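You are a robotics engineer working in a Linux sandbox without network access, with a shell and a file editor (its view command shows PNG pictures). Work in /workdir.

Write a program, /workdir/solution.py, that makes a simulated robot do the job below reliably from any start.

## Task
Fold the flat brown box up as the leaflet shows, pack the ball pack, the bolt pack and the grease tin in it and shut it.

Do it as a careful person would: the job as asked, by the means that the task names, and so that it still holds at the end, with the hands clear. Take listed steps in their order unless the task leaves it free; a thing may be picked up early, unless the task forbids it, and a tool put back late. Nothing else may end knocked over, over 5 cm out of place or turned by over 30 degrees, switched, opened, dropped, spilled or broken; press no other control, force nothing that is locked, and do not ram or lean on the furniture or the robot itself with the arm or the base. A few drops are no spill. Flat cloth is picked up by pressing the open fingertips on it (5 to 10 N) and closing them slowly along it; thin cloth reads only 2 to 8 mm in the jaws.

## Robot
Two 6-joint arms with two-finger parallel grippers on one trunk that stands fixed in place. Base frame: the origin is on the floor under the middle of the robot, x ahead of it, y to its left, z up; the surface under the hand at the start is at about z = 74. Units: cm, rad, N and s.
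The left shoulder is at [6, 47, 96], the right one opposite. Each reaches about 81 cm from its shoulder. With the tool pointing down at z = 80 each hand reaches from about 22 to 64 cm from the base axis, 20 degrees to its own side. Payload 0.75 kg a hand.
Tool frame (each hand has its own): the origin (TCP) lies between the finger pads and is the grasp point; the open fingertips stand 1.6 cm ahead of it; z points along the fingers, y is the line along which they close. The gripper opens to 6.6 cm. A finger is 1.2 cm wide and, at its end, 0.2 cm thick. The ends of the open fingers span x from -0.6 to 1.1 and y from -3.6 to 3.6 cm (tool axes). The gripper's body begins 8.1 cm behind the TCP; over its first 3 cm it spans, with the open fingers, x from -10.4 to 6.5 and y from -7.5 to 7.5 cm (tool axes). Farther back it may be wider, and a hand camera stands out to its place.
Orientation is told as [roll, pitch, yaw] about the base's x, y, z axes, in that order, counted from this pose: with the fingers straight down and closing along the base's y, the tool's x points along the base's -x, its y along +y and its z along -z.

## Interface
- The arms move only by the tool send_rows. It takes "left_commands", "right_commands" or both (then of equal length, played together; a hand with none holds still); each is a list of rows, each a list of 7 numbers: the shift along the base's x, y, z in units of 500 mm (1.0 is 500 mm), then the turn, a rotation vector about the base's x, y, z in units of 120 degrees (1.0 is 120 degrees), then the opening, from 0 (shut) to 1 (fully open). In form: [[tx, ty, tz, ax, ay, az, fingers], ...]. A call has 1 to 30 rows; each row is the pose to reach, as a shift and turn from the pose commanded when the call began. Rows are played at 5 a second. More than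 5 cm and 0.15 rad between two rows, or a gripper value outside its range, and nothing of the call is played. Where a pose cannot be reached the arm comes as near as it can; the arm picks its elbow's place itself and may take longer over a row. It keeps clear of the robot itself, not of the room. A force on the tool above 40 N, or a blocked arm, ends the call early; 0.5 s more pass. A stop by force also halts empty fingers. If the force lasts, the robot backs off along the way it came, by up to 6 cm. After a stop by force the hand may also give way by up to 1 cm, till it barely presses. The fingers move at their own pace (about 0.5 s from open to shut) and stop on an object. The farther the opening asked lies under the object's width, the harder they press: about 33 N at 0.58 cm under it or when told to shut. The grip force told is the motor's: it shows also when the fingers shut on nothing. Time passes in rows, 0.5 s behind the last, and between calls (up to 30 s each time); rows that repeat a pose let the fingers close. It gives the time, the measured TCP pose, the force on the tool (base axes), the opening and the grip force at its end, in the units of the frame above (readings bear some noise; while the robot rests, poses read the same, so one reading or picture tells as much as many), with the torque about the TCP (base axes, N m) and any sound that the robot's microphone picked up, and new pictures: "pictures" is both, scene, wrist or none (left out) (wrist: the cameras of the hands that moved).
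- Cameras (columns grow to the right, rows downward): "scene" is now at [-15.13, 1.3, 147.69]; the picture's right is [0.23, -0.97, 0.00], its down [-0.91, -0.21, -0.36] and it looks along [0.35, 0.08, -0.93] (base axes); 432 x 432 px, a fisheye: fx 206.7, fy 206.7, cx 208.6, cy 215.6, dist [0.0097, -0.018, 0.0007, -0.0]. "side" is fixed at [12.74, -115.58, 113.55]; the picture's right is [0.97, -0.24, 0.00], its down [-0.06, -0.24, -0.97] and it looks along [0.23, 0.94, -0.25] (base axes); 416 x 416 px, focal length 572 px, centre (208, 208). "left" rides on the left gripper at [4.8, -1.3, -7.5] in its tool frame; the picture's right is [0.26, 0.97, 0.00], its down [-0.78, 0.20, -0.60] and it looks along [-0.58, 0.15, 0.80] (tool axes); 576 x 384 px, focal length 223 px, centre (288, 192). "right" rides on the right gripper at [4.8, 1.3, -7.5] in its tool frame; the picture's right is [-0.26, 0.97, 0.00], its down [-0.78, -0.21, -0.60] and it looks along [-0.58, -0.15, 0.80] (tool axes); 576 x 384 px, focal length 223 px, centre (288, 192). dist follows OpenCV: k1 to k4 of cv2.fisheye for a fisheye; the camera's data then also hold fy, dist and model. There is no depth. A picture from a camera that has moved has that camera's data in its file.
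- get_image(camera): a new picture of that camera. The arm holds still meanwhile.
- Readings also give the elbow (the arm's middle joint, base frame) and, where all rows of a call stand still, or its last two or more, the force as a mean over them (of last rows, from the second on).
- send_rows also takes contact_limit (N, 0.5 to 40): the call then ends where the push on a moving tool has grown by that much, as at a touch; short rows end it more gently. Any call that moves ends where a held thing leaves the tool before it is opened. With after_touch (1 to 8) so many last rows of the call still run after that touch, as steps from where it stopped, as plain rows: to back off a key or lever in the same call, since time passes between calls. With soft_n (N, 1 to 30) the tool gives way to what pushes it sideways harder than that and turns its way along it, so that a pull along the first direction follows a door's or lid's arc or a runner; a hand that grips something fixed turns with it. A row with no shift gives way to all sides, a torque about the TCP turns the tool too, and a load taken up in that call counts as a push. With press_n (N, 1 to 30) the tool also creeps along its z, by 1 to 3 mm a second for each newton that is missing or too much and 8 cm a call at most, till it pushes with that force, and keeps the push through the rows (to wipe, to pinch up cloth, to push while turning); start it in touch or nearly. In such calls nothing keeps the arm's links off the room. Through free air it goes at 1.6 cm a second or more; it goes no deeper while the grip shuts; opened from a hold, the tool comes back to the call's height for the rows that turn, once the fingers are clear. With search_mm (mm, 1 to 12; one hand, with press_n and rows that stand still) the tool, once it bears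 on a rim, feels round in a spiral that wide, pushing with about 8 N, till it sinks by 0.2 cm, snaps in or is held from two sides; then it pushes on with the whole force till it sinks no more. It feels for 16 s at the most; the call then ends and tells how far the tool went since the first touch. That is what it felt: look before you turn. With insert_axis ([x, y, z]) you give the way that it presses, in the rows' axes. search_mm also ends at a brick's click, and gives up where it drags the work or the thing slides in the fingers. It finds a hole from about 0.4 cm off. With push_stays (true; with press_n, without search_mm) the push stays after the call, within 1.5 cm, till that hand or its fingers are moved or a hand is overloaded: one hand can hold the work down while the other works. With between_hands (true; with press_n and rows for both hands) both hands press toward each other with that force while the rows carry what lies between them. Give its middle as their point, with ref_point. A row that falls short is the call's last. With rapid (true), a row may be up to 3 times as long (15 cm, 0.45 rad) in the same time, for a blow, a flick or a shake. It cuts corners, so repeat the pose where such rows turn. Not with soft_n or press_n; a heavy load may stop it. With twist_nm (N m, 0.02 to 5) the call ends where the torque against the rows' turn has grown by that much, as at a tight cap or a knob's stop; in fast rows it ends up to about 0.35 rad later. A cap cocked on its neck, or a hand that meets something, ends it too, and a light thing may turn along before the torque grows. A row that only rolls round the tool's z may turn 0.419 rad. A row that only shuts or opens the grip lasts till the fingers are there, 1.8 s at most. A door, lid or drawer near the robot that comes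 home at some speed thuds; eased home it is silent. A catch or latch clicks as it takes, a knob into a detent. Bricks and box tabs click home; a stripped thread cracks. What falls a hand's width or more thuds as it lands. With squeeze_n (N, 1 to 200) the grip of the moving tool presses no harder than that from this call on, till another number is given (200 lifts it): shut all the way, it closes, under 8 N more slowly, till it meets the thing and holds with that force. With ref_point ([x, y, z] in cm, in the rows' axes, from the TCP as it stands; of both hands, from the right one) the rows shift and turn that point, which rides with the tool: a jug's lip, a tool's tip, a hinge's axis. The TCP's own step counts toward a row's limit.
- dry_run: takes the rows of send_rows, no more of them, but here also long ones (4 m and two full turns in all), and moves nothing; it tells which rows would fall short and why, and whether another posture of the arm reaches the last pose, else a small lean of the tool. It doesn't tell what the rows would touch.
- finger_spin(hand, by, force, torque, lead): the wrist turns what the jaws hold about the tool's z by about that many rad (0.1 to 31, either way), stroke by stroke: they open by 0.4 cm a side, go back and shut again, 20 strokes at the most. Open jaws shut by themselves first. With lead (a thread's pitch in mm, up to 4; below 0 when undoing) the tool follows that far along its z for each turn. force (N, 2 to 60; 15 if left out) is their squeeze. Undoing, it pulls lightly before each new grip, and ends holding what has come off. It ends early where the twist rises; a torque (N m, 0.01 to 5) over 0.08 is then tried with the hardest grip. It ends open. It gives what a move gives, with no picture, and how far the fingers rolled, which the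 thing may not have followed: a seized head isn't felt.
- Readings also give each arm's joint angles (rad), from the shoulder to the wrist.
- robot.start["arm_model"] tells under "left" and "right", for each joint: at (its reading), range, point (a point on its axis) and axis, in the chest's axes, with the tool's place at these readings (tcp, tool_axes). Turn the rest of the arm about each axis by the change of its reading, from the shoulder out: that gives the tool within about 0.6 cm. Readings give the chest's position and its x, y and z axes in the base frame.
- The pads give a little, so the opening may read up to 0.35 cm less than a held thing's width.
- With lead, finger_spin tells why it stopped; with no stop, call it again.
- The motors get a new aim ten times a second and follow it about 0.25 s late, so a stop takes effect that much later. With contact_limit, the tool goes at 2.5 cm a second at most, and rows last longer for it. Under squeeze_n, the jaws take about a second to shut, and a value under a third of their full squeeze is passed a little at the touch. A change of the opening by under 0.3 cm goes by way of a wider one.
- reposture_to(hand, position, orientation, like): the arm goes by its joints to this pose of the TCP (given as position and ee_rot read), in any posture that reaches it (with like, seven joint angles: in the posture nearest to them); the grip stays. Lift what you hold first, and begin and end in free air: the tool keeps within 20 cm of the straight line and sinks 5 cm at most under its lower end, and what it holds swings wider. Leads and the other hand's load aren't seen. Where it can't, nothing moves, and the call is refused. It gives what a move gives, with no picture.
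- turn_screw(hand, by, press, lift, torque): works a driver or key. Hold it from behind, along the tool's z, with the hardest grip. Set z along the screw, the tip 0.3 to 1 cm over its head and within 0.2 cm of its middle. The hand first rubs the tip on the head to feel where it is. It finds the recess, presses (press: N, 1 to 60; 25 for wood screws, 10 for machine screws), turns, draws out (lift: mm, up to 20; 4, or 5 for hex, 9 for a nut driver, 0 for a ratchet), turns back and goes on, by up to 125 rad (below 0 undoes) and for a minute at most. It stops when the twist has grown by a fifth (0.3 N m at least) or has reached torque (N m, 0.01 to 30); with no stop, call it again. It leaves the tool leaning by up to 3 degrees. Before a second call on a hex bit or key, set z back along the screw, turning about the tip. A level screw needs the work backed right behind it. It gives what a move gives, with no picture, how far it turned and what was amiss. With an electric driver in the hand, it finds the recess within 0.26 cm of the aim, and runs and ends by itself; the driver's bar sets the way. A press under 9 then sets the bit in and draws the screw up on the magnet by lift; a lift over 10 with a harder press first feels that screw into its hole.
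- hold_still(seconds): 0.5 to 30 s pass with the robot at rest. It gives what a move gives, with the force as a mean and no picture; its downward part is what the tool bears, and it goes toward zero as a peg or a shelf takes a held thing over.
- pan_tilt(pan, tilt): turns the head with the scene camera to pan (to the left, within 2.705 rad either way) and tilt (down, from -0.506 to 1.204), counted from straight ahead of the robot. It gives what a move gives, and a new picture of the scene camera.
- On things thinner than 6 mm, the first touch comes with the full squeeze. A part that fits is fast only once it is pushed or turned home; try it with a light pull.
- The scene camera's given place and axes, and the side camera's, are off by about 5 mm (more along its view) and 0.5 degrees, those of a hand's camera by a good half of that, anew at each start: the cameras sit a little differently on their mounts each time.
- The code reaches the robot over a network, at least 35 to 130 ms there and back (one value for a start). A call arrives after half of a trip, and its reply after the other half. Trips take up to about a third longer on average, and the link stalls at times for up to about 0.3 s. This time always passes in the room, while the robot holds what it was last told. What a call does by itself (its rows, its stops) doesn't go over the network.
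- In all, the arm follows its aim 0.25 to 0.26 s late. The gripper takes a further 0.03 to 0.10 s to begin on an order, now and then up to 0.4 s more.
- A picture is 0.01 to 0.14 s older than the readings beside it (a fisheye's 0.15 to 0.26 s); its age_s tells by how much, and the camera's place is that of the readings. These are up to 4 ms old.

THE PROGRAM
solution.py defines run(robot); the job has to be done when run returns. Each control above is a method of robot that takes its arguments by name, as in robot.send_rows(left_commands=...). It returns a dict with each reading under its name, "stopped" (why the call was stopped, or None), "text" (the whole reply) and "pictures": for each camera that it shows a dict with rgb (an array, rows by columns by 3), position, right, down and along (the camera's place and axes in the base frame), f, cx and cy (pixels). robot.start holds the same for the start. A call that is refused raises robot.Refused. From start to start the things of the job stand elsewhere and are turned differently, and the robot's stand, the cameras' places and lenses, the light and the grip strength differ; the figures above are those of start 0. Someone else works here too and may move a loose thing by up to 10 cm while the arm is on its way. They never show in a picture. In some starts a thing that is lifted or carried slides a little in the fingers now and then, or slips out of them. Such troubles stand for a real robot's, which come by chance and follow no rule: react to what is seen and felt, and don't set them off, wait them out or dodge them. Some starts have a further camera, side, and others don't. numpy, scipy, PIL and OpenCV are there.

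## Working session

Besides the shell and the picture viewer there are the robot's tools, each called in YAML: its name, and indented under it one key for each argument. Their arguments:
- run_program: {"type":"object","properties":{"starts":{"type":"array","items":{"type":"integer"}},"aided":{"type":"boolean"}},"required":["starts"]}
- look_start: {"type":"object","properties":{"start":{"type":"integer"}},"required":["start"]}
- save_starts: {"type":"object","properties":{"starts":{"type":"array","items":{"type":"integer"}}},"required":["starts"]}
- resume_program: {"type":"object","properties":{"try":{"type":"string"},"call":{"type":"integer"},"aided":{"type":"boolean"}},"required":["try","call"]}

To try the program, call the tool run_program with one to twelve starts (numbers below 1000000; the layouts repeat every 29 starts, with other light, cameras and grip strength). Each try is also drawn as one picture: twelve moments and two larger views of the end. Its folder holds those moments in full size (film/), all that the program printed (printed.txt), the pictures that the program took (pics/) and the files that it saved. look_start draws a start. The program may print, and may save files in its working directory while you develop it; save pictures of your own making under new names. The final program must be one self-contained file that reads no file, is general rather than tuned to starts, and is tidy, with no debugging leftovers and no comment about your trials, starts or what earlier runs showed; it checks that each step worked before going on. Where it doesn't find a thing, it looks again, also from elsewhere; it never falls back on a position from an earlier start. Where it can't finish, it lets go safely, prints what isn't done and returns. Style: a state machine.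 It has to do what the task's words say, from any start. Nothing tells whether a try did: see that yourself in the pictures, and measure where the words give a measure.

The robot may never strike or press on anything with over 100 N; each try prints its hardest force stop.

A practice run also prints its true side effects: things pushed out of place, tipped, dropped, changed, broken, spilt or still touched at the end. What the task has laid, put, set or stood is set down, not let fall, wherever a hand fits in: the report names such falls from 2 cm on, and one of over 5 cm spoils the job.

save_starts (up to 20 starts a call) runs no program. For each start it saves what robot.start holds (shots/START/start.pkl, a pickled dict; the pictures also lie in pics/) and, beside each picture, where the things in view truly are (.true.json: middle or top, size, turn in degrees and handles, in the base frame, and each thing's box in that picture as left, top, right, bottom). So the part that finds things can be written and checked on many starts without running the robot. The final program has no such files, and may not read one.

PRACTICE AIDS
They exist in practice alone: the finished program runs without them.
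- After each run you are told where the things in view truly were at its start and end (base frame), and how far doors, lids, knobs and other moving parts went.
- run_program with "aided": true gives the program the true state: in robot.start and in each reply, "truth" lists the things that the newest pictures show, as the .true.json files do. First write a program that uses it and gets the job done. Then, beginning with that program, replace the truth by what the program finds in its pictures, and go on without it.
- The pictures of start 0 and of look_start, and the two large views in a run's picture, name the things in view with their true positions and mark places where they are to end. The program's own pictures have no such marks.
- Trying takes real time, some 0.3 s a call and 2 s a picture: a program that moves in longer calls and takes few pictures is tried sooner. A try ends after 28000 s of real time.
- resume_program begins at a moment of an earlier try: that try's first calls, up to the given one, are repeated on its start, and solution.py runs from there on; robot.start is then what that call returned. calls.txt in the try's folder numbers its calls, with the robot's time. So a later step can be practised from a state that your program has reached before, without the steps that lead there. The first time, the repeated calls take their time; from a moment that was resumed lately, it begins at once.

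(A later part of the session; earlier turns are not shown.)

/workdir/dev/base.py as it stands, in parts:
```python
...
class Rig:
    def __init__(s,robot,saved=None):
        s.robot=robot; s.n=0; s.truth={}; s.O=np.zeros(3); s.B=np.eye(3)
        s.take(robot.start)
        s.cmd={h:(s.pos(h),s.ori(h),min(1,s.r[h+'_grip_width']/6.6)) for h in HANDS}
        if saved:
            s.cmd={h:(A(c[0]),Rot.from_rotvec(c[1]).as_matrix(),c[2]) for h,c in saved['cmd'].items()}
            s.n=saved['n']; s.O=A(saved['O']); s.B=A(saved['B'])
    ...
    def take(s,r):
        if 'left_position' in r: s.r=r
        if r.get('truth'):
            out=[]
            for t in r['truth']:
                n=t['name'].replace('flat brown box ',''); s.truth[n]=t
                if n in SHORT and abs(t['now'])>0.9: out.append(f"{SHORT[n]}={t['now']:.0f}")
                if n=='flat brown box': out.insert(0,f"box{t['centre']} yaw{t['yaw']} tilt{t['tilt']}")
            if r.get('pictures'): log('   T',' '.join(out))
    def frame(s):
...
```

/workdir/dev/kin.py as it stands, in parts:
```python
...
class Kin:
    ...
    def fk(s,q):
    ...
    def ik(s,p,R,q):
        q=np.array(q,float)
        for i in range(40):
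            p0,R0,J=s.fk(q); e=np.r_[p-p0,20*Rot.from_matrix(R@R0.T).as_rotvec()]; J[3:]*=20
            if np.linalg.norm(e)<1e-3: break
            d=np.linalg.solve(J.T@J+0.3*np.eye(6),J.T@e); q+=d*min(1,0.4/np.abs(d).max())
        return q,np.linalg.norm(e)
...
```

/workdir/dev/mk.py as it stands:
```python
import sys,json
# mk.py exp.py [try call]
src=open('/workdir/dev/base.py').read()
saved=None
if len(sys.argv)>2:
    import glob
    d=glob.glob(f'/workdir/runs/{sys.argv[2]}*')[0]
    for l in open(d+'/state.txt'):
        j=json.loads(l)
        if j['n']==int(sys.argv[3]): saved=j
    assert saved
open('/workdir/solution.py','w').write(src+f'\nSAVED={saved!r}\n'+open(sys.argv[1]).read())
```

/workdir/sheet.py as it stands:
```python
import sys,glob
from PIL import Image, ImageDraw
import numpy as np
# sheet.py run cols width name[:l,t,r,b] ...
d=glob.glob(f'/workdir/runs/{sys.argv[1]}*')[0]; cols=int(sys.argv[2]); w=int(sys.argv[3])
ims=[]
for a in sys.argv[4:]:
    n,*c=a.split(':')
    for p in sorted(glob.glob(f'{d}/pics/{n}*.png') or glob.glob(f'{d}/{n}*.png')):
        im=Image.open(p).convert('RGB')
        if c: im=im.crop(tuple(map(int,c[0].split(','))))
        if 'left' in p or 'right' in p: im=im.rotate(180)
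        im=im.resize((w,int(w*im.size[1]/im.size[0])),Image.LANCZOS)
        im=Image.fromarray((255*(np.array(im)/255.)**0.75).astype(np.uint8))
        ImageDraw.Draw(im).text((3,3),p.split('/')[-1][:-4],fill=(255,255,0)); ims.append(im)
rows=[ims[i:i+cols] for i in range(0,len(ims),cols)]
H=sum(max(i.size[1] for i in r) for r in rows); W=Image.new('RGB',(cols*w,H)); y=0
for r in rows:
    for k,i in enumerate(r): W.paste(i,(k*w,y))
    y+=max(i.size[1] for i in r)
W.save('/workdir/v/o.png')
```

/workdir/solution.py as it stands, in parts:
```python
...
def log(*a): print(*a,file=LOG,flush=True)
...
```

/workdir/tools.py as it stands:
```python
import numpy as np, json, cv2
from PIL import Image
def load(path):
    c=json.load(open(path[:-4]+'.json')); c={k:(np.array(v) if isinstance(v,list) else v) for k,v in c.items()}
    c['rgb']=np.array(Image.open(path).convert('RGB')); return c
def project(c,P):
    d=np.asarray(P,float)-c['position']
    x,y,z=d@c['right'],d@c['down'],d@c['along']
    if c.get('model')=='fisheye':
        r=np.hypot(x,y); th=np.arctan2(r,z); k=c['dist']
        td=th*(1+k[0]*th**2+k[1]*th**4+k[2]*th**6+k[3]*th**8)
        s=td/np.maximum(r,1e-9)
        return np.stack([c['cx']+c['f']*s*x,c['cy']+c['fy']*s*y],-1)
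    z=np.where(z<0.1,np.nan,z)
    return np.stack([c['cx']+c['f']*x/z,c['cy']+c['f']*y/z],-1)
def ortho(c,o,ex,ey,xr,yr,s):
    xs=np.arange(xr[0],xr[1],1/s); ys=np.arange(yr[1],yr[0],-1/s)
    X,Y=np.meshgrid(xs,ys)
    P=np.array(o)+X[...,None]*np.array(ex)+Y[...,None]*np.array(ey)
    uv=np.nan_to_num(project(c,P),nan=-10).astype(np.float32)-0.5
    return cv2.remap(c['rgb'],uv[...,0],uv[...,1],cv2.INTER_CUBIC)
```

```bash
cd /workdir
cat > dev/box.py <<'E'
import numpy as np, cv2
from scipy.spatial.transform import Rotation as Rot
A=np.array
T=0.28
def mirror(p): return [(-x,y) for x,y in p][::-1]
def both(p): return p+mirror(p)
def flip(p): return [(x,-y) for x,y in p][::-1]
SIDE=[(8.65,-7.8),(13.95,-7.8),(13.95,7.8),(8.65,7.8)]
EAR=[(8.95,7.8),(13.7,7.8),(13.7,11.9),(12.7,13.7),(8.95,13.7)]
WING=[(8.17,-27.8),(12.4,-26.3),(12.4,-19.0),(11.7,-16.9),(10.4,-15.2),(9.2,-14.3),(8.17,-14.0)]
PANELS={
 'floor':(None,(0,0),(1,0),both([(8.65,-8.15),(8.65,8.15)])),
 'Ls':('floor',(8.65,0),(0,-1),SIDE),'Rs':('floor',(-8.65,0),(0,1),mirror(SIDE)),
 'Lfe':('Ls',(0,7.8),(1,0),EAR),'Rfe':('Rs',(0,7.8),(1,0),mirror(EAR)),
 'Lbe':('Ls',(0,-7.8),(-1,0),flip(EAR)),'Rbe':('Rs',(0,-7.8),(-1,0),mirror(flip(EAR))),
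 'front':('floor',(0,8.15),(1,0),both([(8.65,8.15),(8.65,13.45)])),
 'top':('front',(0,13.45),(1,0),both([(8.3,13.45),(8.3,14.15)])),
 'inner':('top',(0,14.15),(1,0),both([(8.2,14.15),(8.2,19.2)])),
 'back':('floor',(0,-8.15),(-1,0),both([(8.65,-13.45),(8.65,-8.15)])),
 'lid':('back',(0,-13.45),(-1,0),both([(8.17,-28.75),(8.17,-13.45)])),
 'Lw':('lid',(8.17,0),(0,-1),WING),'Rw':('lid',(-8.17,0),(0,1),mirror(WING)),
 'flap':('lid',(0,-28.75),(-1,0),both([(6.5,-33.1),(7.6,-28.75)])),
}
def rod(a,t):
    K=A([[0,-a[2],a[1]],[a[2],0,-a[0]],[-a[1],a[0],0]]); return np.eye(3)+np.sin(t)*K+(1-np.cos(t))*K@K
def panel_poses(ang):
    out={}
    for n,(par,p,ax,_) in PANELS.items():
        if par is None: out[n]=(np.eye(3),A([0,0,T/2])); continue
        R0,t0=out[par]; R=rod([*ax,0],np.radians(ang.get(n,0))); p=A([*p,0.])
        out[n]=(R0@R,t0+R0@(p-R@p))
    return out
E
cat > dev/flatfit.py <<'E'
import sys; sys.path.insert(0,'/workdir'); sys.path.insert(0,'/workdir/dev')
from tools import *
from box import *
from scipy.optimize import least_squares
from scipy.ndimage import map_coordinates
def inside(poly,p):
    poly=A(poly); e=np.roll(poly,-1,0)-poly
    return ((e[:,0]*(p[:,None,1]-poly[:,1])-e[:,1]*(p[:,None,0]-poly[:,0]))>=0).all(1)
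def outline(skip=()):
    P=[];N=[];ID=[]
    for n,(_,_,_,poly) in PANELS.items():
        if n in skip: continue
        poly=A(poly)
        for k,(a,b) in enumerate(zip(poly,np.roll(poly,-1,0))):
            L=np.linalg.norm(b-a); d=(b-a)/L; nn=A([d[1],-d[0]]); m=int(L/0.5)
            p=a+np.outer((np.arange(m)+.5)/max(m,1),b-a)
            ok=np.ones(m,bool)
            for q in PANELS.values(): ok&=~inside(q[3],p+nn*0.6)&~inside(q[3],p+nn*0.1)
            P+=list(p[ok]); N+=[nn]*ok.sum(); ID+=[(n,k)]*ok.sum()
    return A(P),A(N),ID
def moved(c,x,piv):
    R=Rot.from_rotvec(x[3:6]).as_matrix(); d=dict(c)
    d['position']=piv+R@(c['position']-piv)+x[:3]
    for k in('right','down','along'): d[k]=R@c[k]
    return d
def fit(c,O,yaw,skip=()):
    B=rod([0,0,1],np.radians(yaw)); P,N,ID=outline(skip)
    rgb=cv2.GaussianBlur(c['rgb'].astype(np.float32),(0,0),0.7)+8
    feat=np.log(rgb[...,0]/rgb[...,2]); dark=cv2.dilate((rgb.max(2)<85).astype(np.uint8),np.ones((5,5)))
    N3=np.c_[N,0*N[:,0]]@B.T; P3=np.c_[P,0*N[:,0]]@B.T+O
    P3[:,2]+=T*(((c['position']-P3)*N3).sum(1)<0)
    x=np.zeros(6); piv=c['position']+9*c['along']
    for rng in [25,18,12,8,5,4,3,3]:
        cc=moved(c,x,piv); u=project(cc,P3); t=project(cc,P3+0.1*np.cross([0,0,1],N3))-u; t/=np.linalg.norm(t,axis=1)[:,None]
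        n=np.c_[t[:,1],-t[:,0]]; n*=np.sign(((project(cc,P3+0.1*N3)-u)*n).sum(1))[:,None]
        s=np.arange(-rng-2,rng+2.1,0.5); S=np.nan_to_num(u[:,None]+s[None,:,None]*n[:,None]-0.5,nan=-9)
        f=map_coordinates(feat,[S[...,1],S[...,0]],order=1,cval=np.nan); dk=map_coordinates(dark,[S[...,1],S[...,0]],order=0,cval=1)
        g=np.nan_to_num(f[:,:-4]-f[:,4:])*(dk[:,:-4]+dk[:,4:]==0); k=g.argmax(1); gm=g.max(1); ok=(gm>0.15)&(k>0)&(k<g.shape[1]-1)
        w=np.clip(g-0.6*gm[:,None],0,None)*(np.abs(np.arange(g.shape[1])-k[:,None])<6); off=(w*s[2:-2]).sum(1)/np.maximum(w.sum(1),1e-9)
        tgt=u+off[:,None]*n
        res=lambda x:((project(moved(c,x,piv),P3[ok])-tgt[ok])*n[ok]).sum(1)
        x=least_squares(lambda x:np.r_[res(x),x[:3]/1,x[3:]/0.1],x,loss='soft_l1',f_scale=max(0.5,rng/6)).x
    r=res(x); sc=np.abs(((project(cc,P3+0.1*N3)-u)*n).sum(1))[ok]*10
    return moved(c,x,piv),x,r,r/sc,[ID[i] for i in np.flatnonzero(ok)]
if __name__=='__main__':
    import glob
    np.set_printoptions(precision=2,suppress=True)
    O=A([37.2,-8.5,74]); acc={}; ims=[]
    for p in sorted(glob.glob('/workdir/runs/009*/pics/*t.png'))[3:]:
        c=load(p); cc,x,r,rc,ids=fit(c,O,4,('Lbe',))
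        print(p[-13:],c['position'],x[:3],np.degrees(x[3:]),len(r),np.median(np.abs(r)).round(2))
        if len(r)>50 and np.median(np.abs(r))<1:
            for i,v in zip(ids,rc): acc.setdefault(i,[]).append(-v)
            B=rod([0,0,1],np.radians(4)); im=ortho(cc,O+[0,0,T],-B[:,1],B[:,0],(-21,35),(-15,15),30).astype(float)
            im[cv2.dilate((im.max(2)<85).astype(np.uint8),np.ones((9,9)))>0]=np.nan; ims.append(im)
    print({k:(round(float(np.median(v)),2),len(v)) for k,v in acc.items()})
    M=np.nan_to_num(np.nanmedian(ims,0)).astype(np.uint8).copy()
    for n,q in PANELS.items():
        for x,y in q[3]: cv2.circle(M,(int((21-y)*30),int((15-x)*30)),2,(0,0,255),-1)
    Image.fromarray(M).save('/workdir/v/o.png')
E
python3 dev/flatfit.py 2>&1 | grep -v Warn
```

```text
  M=np.nan_to_num(np.nanmedian(ims,0)).astype(np.uint8).copy()
/042_left.png [32.62 10.55 85.85] [-0.96 -1.51 -0.52] [ 2.67 -3.76 -5.93] 79 0.2
042_right.png [ 29.66 -29.07  97.12] [-0.39  0.23 -1.09] [-0.61 -1.11  1.6 ] 175 0.55
/045_left.png [35.87 14.75 91.27] [-1.18 -0.8  -1.05] [ 3.03 -4.   -5.03] 149 0.15
045_right.png [ 39.95 -29.67  93.86] [-0.56  0.44 -0.51] [-1.5  -1.22  0.4 ] 98 0.41
/049_left.png [28.57 15.37 93.34] [-0.72 -0.65 -0.88] [ 2.37 -3.74 -5.5 ] 171 0.22
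049_right.png [ 27.8  -26.27  90.49] [-0.06  0.37 -0.48] [-1.07 -0.81  1.36] 75 0.13
/053_left.png [30.16 15.98 90.22] [-1.03 -1.18 -0.95] [ 2.97 -3.82 -5.74] 145 0.15
053_right.png [ 34.86 -32.31  95.65] [-0.47  0.38 -0.65] [-1.07 -1.3   0.69] 136 0.33
/057_left.png [25.67 16.63 90.74] [-0.79 -1.48 -0.47] [ 2.51 -2.94 -6.46] 150 0.24
057_right.png [ 41.37 -33.35  91.7 ] [-0.41  0.43 -0.39] [-1.42 -0.94  0.71] 97 0.28
/061_left.png [33.47 15.52 91.72] [-1.46 -0.63 -1.2 ] [ 2.9  -4.12 -4.96] 191 0.19
061_right.png [ 35.9  -32.92  92.78] [-0.09  0.22 -0.58] [-1.05 -0.7   1.18] 131 0.39
/064_left.png [33.89 17.06 88.73] [-0.75 -0.42 -0.87] [ 2.5  -3.49 -5.62] 176 0.21
064_right.png [ 38.81 -33.08  93.5 ] [-0.67  0.48 -0.17] [-1.73 -1.31  0.41] 93 0.39
/068_left.png [34.72 11.92 87.35] [-1.   -1.93 -0.25] [ 2.98 -3.14 -6.02] 118 0.25
068_right.png [ 45.8  -35.54  90.12] [-0.71  0.52 -0.6 ] [-1.36 -0.75  0.51] 130 0.3
/072_left.png [32.25 11.9  89.77] [-1.41 -1.42 -0.76] [ 3.36 -4.41 -4.99] 160 0.21
072_right.png [ 35.99 -32.    96.78] [ 0.46  0.26 -0.42] [-1.63  1.16  0.5 ] 67 0.42
/076_left.png [38.6   8.8  96.34] [-0.42 -0.98 -0.84] [ 3.12 -4.4  -4.63] 73 0.33
076_right.png [ 37.18 -26.83  92.56] [-0.34  0.33 -0.65] [-1.2  -1.15  0.77] 84 0.46
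{('Ls', 1): (-0.04, 494), ('Lfe', 1): (0.06, 130), ('Lfe', 2): (0.05, 66), ('Lfe', 3): (0.06, 116), ('top', 0): (0.04, 13), ('inner', 0): (0.03, 145), ('inner', 1): (-0.0, 177), ('lid', 3): (-0.26, 15), ('Rw', 0): (-0.04, 2), ('Rw', 5): (-0.06, 34), ('flap', 2): (-0.09, 38), ('flap', 3): (-0.03, 156), ('Rs', 1): (-0.01, 245), ('Rfe', 0): (0.04, 32), ('Rfe', 1): (-0.03, 24), ('Rfe', 2): (0.01, 60), ('Rbe', 3): (0.02, 20), ('inner', 2): (0.01, 40), ('back', 3): (-0.13, 6), ('lid', 0): (-0.04, 29), ('lid', 2): (0.06, 1), ('Lw', 1): (0.1, 184), ('Lw', 2): (0.0, 43), ('Lw', 3): (-0.1, 60), ('Lw', 4): (-0.03, 54), ('Lw', 5): (0.05, 11), ('Rw', 1): (-0.09, 6), ('Rw', 2): (-0.13, 18), ('Rw', 3): (-0.0, 15), ('Rw', 4): (0.11, 55), ('flap', 0): (-0.02, 79), ('Ls', 2): (0.19, 2), ('Rbe', 1): (0.05, 21), ('Lw', 0): (-0.02, 90), ('front', 1): (0.13, 8), ('top', 2): (-0.0, 4), ('Rs', 2): (0.02, 1), ('Rbe', 2): (0.03, 4)}
```

View /workdir/v/o.png

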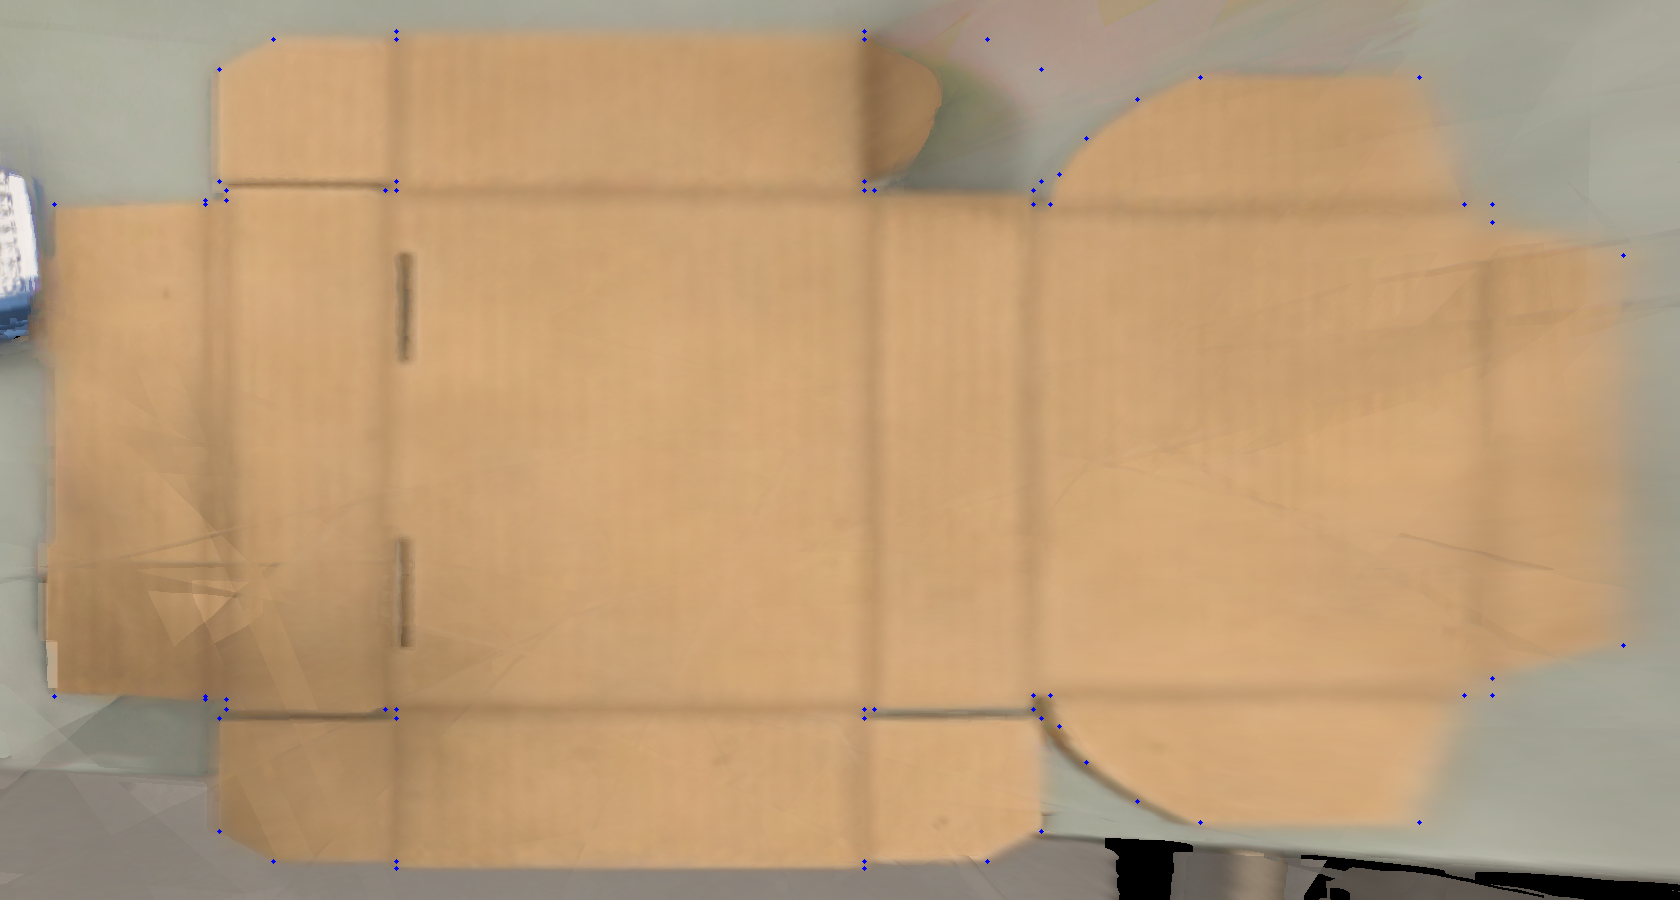

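```bash
cd /workdir; cat > dev/hid.py <<'E'
import sys; sys.path.insert(0,'/workdir/dev')
from flatfit import *
from kin import Kin
import glob
np.set_printoptions(precision=2,suppress=True,linewidth=160)
L=[json.loads(l) for l in open('/workdir/runs/009_start10/state.txt')]
D=np.diag([-1.,1,-1]); O=A([37.2,-8.5,74])
for h in('left','right'):
    K=Kin(h); data=[]
    for p in sorted(glob.glob(f'/workdir/runs/009*/pics/*{h}.png'))[-10:]:
        c=load(p); cc,x,r,rc,ids=fit(c,O,4,('Lbe',))
        best=None
        for j in L:
            R=Rot.from_euler('xyz',j['r'][h+'_ee_rot']).as_matrix()@D; t=R.T@(c['position']-j['r'][h+'_position'])
            e=np.linalg.norm(t-[4.8,-1.3 if h=='left' else 1.3,-7.5])
            if best is None or e<best[0]: best=(e,j,R,t)
        _,j,R,t=best; q=np.delete(j['r'][h+'_joint angles'],2)
        data.append((q,x,len(r),R))
    print(h,t)
    def tau(q):
        # gravity torque of ~0.9 kg at the hand, 0.7 at the forearm
        p,R,J=K.fk(q); c=-R[:,2]*12
        Jc=J[:3]+np.cross(J[3:].T,c).T
        return Jc.T@[0,0,-9]/100
    for mode in(0,1,2):
        def res(v):
            out=[]
            for q,x,n,R in data:
                p,_,J=K.fk(q)
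                dq=v[:6]+(mode>0)*v[6:12]*tau(q)
                e=J@dq; e[:3]+=(mode>1)*R@v[12:15]
                out.append(np.r_[e[:3]-x[:3],np.degrees(e[3:]-x[3:])]*min(1,n/130))
            return A(out)
        r=least_squares(lambda v:np.r_[(res(v)/[.1,.1,.1,.3,.3,.3]).ravel(),v[:6]/.03,v[6:12]/.02,v[12:]/.3],np.zeros(15))
        print(mode,np.degrees(r.x[:12]),r.x[12:],'rms',np.sqrt((res(r.x)**2).mean(0)))
    print(res(r.x)); print(A([tau(d[0]) for d in data]).T)
E
python3 dev/hid.py 2>&1 | grep -v Warn
```

```text
left [ 4.87 -1.28 -7.36]
0 [ 2.31  1.16 -0.78 -4.3  -0.66 -1.42  0.    0.    0.    0.    0.    0.  ] [0. 0. 0.] rms [0.2  0.17 0.14 0.31 0.56 0.44]
1 [ 2.33  2.55 -1.7  -4.4  -0.68 -1.3  -0.   -0.35  0.36  0.01  0.62  0.  ] [0. 0. 0.] rms [0.2  0.17 0.11 0.27 0.55 0.43]
2 [ 1.68  1.27 -0.36 -4.53 -0.79 -1.68  0.   -0.24  0.09  0.15  1.07 -0.  ] [-0.05 -0.56  0.58] rms [0.08 0.08 0.07 0.26 0.23 0.22]
[[ 0.01 -0.    0.02 -0.11  0.19 -0.14]
 [-0.01  0.05  0.02 -0.18  0.09 -0.22]
 [-0.06  0.07 -0.1  -0.06 -0.07  0.03]
 [-0.08  0.01  0.13  0.28  0.38  0.09]
 [-0.09 -0.16 -0.05 -0.33 -0.2  -0.06]
 [ 0.04  0.04  0.   -0.12  0.13 -0.12]
 [-0.01 -0.05 -0.03 -0.22  0.01 -0.24]
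 [ 0.04  0.03 -0.1  -0.16 -0.06 -0.16]
 [ 0.12  0.1   0.05 -0.53  0.44 -0.52]
 [ 0.14  0.1  -0.01 -0.23  0.28  0.16]]
[[ 0.    0.    0.    0.    0.    0.    0.    0.    0.    0.  ]
 [ 4.18  4.16  3.8   3.56  3.38  3.96  4.02  4.08  4.02  4.75]
 [ 2.37  2.54  2.39  2.22  2.35  2.43  2.31  2.42  2.52  2.67]
 [-0.01 -0.23 -0.22 -0.19  0.15 -0.33 -0.11  0.02 -0.1  -0.18]
 [ 0.39  0.13  0.06 -0.15  0.11 -0.05  0.11  0.41  0.2   0.05]
 [ 0.   -0.   -0.    0.   -0.    0.    0.   -0.    0.   -0.  ]]
right [ 4.8   1.34 -7.45]
0 [ 1.25  0.13  0.64 -1.11 -1.52  0.17  0.    0.    0.    0.    0.    0.  ] [0. 0. 0.] rms [0.21 0.1  0.16 0.38 0.48 0.36]
1 [ 1.27  0.87 -0.7  -1.1  -1.61  0.23  0.   -0.22  0.6   0.18 -0.67  0.  ] [0. 0. 0.] rms [0.2  0.1  0.15 0.38 0.49 0.34]
2 [ 0.63 -0.74  0.82 -1.25 -1.    0.02 -0.    0.01  0.11  0.67  0.09  0.  ] [-0.3   0.1   0.58] rms [0.16 0.07 0.13 0.34 0.42 0.32]
[[-0.04  0.01  0.29 -0.88  0.37 -0.58]
 [ 0.22 -0.02 -0.04  0.06  0.33  0.36]
 [-0.03 -0.17  0.01 -0.2   0.06 -0.18]
 [ 0.07 -0.05  0.04 -0.07  0.29  0.27]
 [-0.05 -0.01 -0.1   0.16  0.02  0.23]
 [-0.18  0.09  0.01  0.04 -0.3  -0.04]
 [ 0.25 -0.02 -0.24  0.36  0.31  0.4 ]
 [ 0.11  0.05  0.1  -0.21  0.1   0.34]
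 [-0.28 -0.03 -0.11  0.31 -1.11  0.29]
 [ 0.11 -0.01  0.07 -0.05  0.17  0.14]]
[[ 0.    0.    0.    0.    0.    0.    0.    0.    0.    0.  ]
 [ 2.89  3.72  2.74  3.17  3.56  3.36  3.39  4.12  3.41  3.58]
 [ 1.99  2.36  2.05  2.4   2.32  2.2   2.43  2.1   2.35  2.28]
 [-0.36 -0.31 -0.11 -0.23 -0.21 -0.16 -0.2  -0.4  -0.14 -0.24]
 [-0.26 -0.04 -0.05  0.05  0.05  0.01  0.13 -0.3   0.01  0.01]
 [ 0.   -0.    0.    0.    0.    0.   -0.    0.    0.    0.  ]]
```

```bash
cd /workdir; python3 - <<'E'
import sys,json,pickle; sys.path.insert(0,'dev')
from kin import *
from scipy.optimize import least_squares
np.set_printoptions(precision=4,suppress=True,linewidth=150)
L=[json.loads(l) for l in open('runs/009_start10/state.txt')][4:]
for h in ('left','right'):
    K=Kin(h); Q,QM=np.load(f'v/id_{h}.npy')
    F=[K.fk(q) for q in QM]
    def tau(i):
        p,R,J=F[i]; Jc=J[:3]+np.cross(J[3:].T,-R[:,2]*12).T
        return Jc.T@[0,0,-9]/100
    TAU=np.array([tau(i) for i in range(len(Q))])
    TR=np.array([F[i][2].T@np.r_[np.array(L[i]['r'][h+'_ft_force'])/100,L[i]['r'][h+'_moment']] for i in range(len(Q))])
    def model(x,full=False):
        out=[]; lag=np.zeros(6); E=[]
        for i in range(1,len(Q)):
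            lag=np.clip(lag-(Q[i]-Q[i-1]),-np.abs(x[6:12]),np.abs(x[6:12])); J=F[i][2]
            e=J@(QM[i]-Q[i]-lag-x[12:18]*TAU[i])-x[:6]
            out.append(np.r_[e[:3],20*e[3:]]); E.append(QM[i]-Q[i]-np.linalg.solve(J,x[:6]))
        return np.array(E) if full else np.array(out)
    r=least_squares(lambda x:np.r_[model(x).ravel(),0.01*x],np.r_[np.zeros(6),np.ones(6)*0.008,np.zeros(6)])
    print(h,'cart',r.x[:6],'fric',r.x[6:12],'sag',r.x[12:],'res',model(r.x).std(0))
    E=model(r.x,True)
    for k in range(6):
        X=np.c_[E[:,k],TAU[1:,k],np.ones(len(E))]; c,*_=np.linalg.lstsq(X,TR[1:,k],rcond=None)
        print(k,c,(X@c-TR[1:,k]).std().round(3),TR[:,k].std().round(3),TR[:,k].mean().round(3))
E
```

```text
left cart [-0.1668  0.299   0.4402 -0.0095  0.0008 -0.0041] fric [0.0044 0.012  0.0077 0.0009 0.0014 0.0033] sag [ 0.      0.005  -0.0011 -0.0139  0.0008  0.    ] res [0.0635 0.0739 0.0741 0.0902 0.1529 0.1095]
0 [11.1394  0.      0.0239] 0.452 0.464 0.013
1 [32.5109  0.2546 -1.2901] 0.562 0.669 0.295
2 [131.0165   2.2691  -5.0636] 0.767 1.469 0.395
3 [-0.1354  0.283  -0.0226] 0.136 0.14 -0.045
4 [15.3661 -0.1219  0.2943] 0.865 0.871 0.212
5 [-0.0069  0.     -0.0035] 0.036 0.036 -0.004
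right cart [-0.0366 -0.0117  1.1087  0.0213  0.0061  0.004 ] fric [0.0062 0.0094 0.0086 0.0028 0.0026 0.004 ] sag [0.     0.0049 0.0033 0.0171 0.0092 0.    ] res [0.0471 0.0465 0.0632 0.108  0.2046 0.1288]
0 [28.2575  0.     -0.0698] 0.469 0.503 -0.06
1 [26.856  -0.1995  0.4218] 0.52 0.589 0.213
2 [63.9287 -0.0543 -0.2241] 1.105 1.335 0.047
3 [ 0.1117  0.0665 -0.0036] 0.234 0.232 -0.017
4 [8.3622 0.5257 0.0387] 0.781 0.797 -0.021
5 [ 0.461  -0.      0.0031] 0.033 0.035 0.0
```

```bash
cd /workdir; python3 - <<'E'
import sys,json,re; sys.path.insert(0,'dev')
from kin import *
np.set_printoptions(precision=3,suppress=True,linewidth=150)
def seq(run,h,ns):
    S={j['n']:j for j in map(json.loads,open(f'runs/{run}/state.txt'))}; K=Kin(h); out=[]
    for l in open(f'runs/{run}/log.txt'):
        m=re.match(r'(\d+) t=',l)
        if not m or int(m[1]) not in ns: continue
        j=S[int(m[1])]; B=np.array(j['B'])
        g=re.search(rf'\| {h[0]} tip\[(.*?)\] d\[(.*?)\] e\[(.*?)\] F\[(.*?)\]',l)
        d,e,F=[B@np.array(x.split(),float) for x in g.groups()[1:]]
        Rc=Rot.from_rotvec(j['cmd'][h][1]).as_matrix(); pc=np.array(j['cmd'][h][0])
        qc,_=K.ik(pc,Rc,[0.9,0.6,1.3,0,1,0]); Rm=Rot.from_rotvec(np.radians(e)).as_matrix()@Rc
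        qm,_=K.ik(pc+1.6*Rc[:,2]+d-1.6*Rm[:,2],Rm,qc); p,R,J=K.fk(qm)
        Jt=J[:3]+np.cross(J[3:].T,1.6*R[:,2]).T
        out.append((qm-qc,Jt.T@F/100))
    for a,b in out: print(a-out[0][0],b-out[0][1])
    print()
seq('003_start10','left',range(2,9)); seq('005_start10','right',range(6,17))
E
```

```text
[0. 0. 0. 0. 0. 0.] [0. 0. 0. 0. 0. 0.]
[ 0.    -0.005  0.002 -0.002  0.001  0.004] [-0.055 -1.958 -0.553  0.11   0.177 -0.   ]
[ 0.    -0.014  0.005  0.005  0.     0.   ] [-0.401 -3.765 -0.837  0.14   0.404 -0.   ]
[-0.002 -0.023  0.006  0.011  0.006 -0.   ] [ 0.315 -5.939 -1.041  0.306  1.014  0.   ]
[-0.001 -0.032  0.009  0.013  0.005  0.002] [-0.802 -7.565 -1.718  0.295  0.796 -0.   ]
[-0.002 -0.037  0.004  0.022  0.006 -0.003] [ -0.81  -10.057  -3.151   0.559   0.64    0.   ]
[-0.001 -0.048  0.008  0.025  0.004 -0.003] [ -0.032 -10.903  -3.162   0.662   1.023  -0.   ]

[0. 0. 0. 0. 0. 0.] [0. 0. 0. 0. 0. 0.]
[-0.    -0.005  0.002  0.002  0.002 -0.001] [ 0.014 -1.486 -0.114  0.119  0.69   0.   ]
[-0.001 -0.011 -0.     0.003  0.008  0.007] [-0.192 -2.777  0.155  0.041  1.466  0.   ]
[-0.031 -0.01   0.008 -0.005  0.019 -0.002] [-2.2   -3.991  0.593 -0.362  1.888  0.   ]
[-0.043 -0.011  0.007 -0.001  0.01  -0.004] [-3.818 -5.659 -0.389 -0.097  1.728 -0.   ]
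[-0.05  -0.011  0.003 -0.002  0.005 -0.002] [-3.847 -3.603 -0.557 -0.111  0.561  0.   ]
[-0.063 -0.013  0.005 -0.006  0.003 -0.007] [-4.77  -4.18  -0.206 -0.327  0.804  0.   ]
[-0.06   0.016 -0.006 -0.001 -0.011 -0.013] [-4.925 -0.128 -1.606  0.019 -2.018  0.   ]
[-0.056  0.024 -0.01  -0.003 -0.016 -0.013] [-5.204  1.315 -1.712 -0.058 -2.833  0.   ]
[-0.047  0.021 -0.016 -0.002 -0.012 -0.01 ] [-4.305 -0.14  -2.489  0.396 -2.363  0.   ]
```

```bash
cd /workdir; python3 - <<'E'
from tools import *
import pickle
from scipy.spatial.transform import Rotation as Rot
np.set_printoptions(precision=2,suppress=True,linewidth=150)
D=np.diag([-1.,1,-1]); out=[]
for h in('left','right'):
    ms=[]
    for i in range(20):
        s=pickle.load(open(f'shots/{i}/start.pkl','rb')); c=s['pictures'][h]
        R=Rot.from_euler('xyz',s[h+'_ee_rot']).as_matrix()@D
        if i<8: print(h,i,R.T@(c['position']-s[h+'_position']),R.T@c['along']*57.3,R.T@c['right']*57.3,s[h+'_grip_width'])
        ms.append(c['rgb'].max(2)<70)
    m=np.mean(ms,0); im=np.repeat((255*(1-m)).astype(np.uint8)[...,None],3,2)
    im=cv2.resize(im[100:260,180:400],None,fx=4,fy=4,interpolation=cv2.INTER_NEAREST)
    for x in(-0.15,0.95):
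        for y in(-3.3,3.3):
            u=project(c,s[h+'_position']+R@[x,y,1.6]); cv2.circle(im,(int((u[0]-180)*4),int((u[1]-100)*4)),4,(255,0,0),-1)
    out.append(im)
Image.fromarray(np.hstack(out)).save('v/o.png')
E
```

```text
left 0 [ 4.77 -1.33 -7.38] [-33.01   8.73  46.02] [14.6  55.41 -0.04] 6.58
left 1 [ 4.83 -1.34 -7.38] [-32.97   8.72  46.05] [14.59 55.41 -0.06] 6.58
left 2 [ 4.89 -1.26 -7.34] [-33.06   8.82  45.96] [14.77 55.36  0.  ] 6.62
left 3 [ 4.8  -1.31 -7.4 ] [-33.07   8.65  45.98] [14.62 55.4   0.1 ] 6.61
left 4 [ 4.8  -1.26 -7.36] [-33.05   8.81  45.97] [14.76 55.36  0.  ] 6.6
left 5 [ 4.81 -1.21 -7.4 ] [-33.05   8.71  45.99] [14.67 55.4   0.04] 6.6
left 6 [ 4.78 -1.34 -7.34] [-33.13   8.82  45.91] [14.69 55.39 -0.05] 6.61
left 7 [ 4.84 -1.3  -7.4 ] [-33.13   8.68  45.94] [14.59 55.41  0.06] 6.6
right 0 [ 4.83  1.26 -7.45] [-33.03  -8.85  45.97] [-14.73  55.37   0.08] 6.6
right 1 [ 4.87  1.32 -7.44] [-33.02  -8.79  45.99] [-14.68  55.39   0.04] 6.58
right 2 [ 4.8   1.32 -7.47] [-33.1   -8.72  45.95] [-14.62  55.4   -0.02] 6.58
right 3 [ 4.85  1.3  -7.46] [-33.07  -8.89  45.94] [-14.66  55.39   0.17] 6.61
right 4 [ 4.82  1.25 -7.47] [-33.11  -8.65  45.96] [-14.61  55.4   -0.1 ] 6.6
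right 5 [ 4.81  1.28 -7.46] [-33.05  -8.76  45.98] [-14.72  55.37  -0.04] 6.58
right 6 [ 4.86  1.26 -7.47] [-33.15  -8.72  45.92] [-14.66  55.39  -0.07] 6.6
right 7 [ 4.86  1.31 -7.46] [-33.11  -8.71  45.95] [-14.67  55.39  -0.07] 6.6
```

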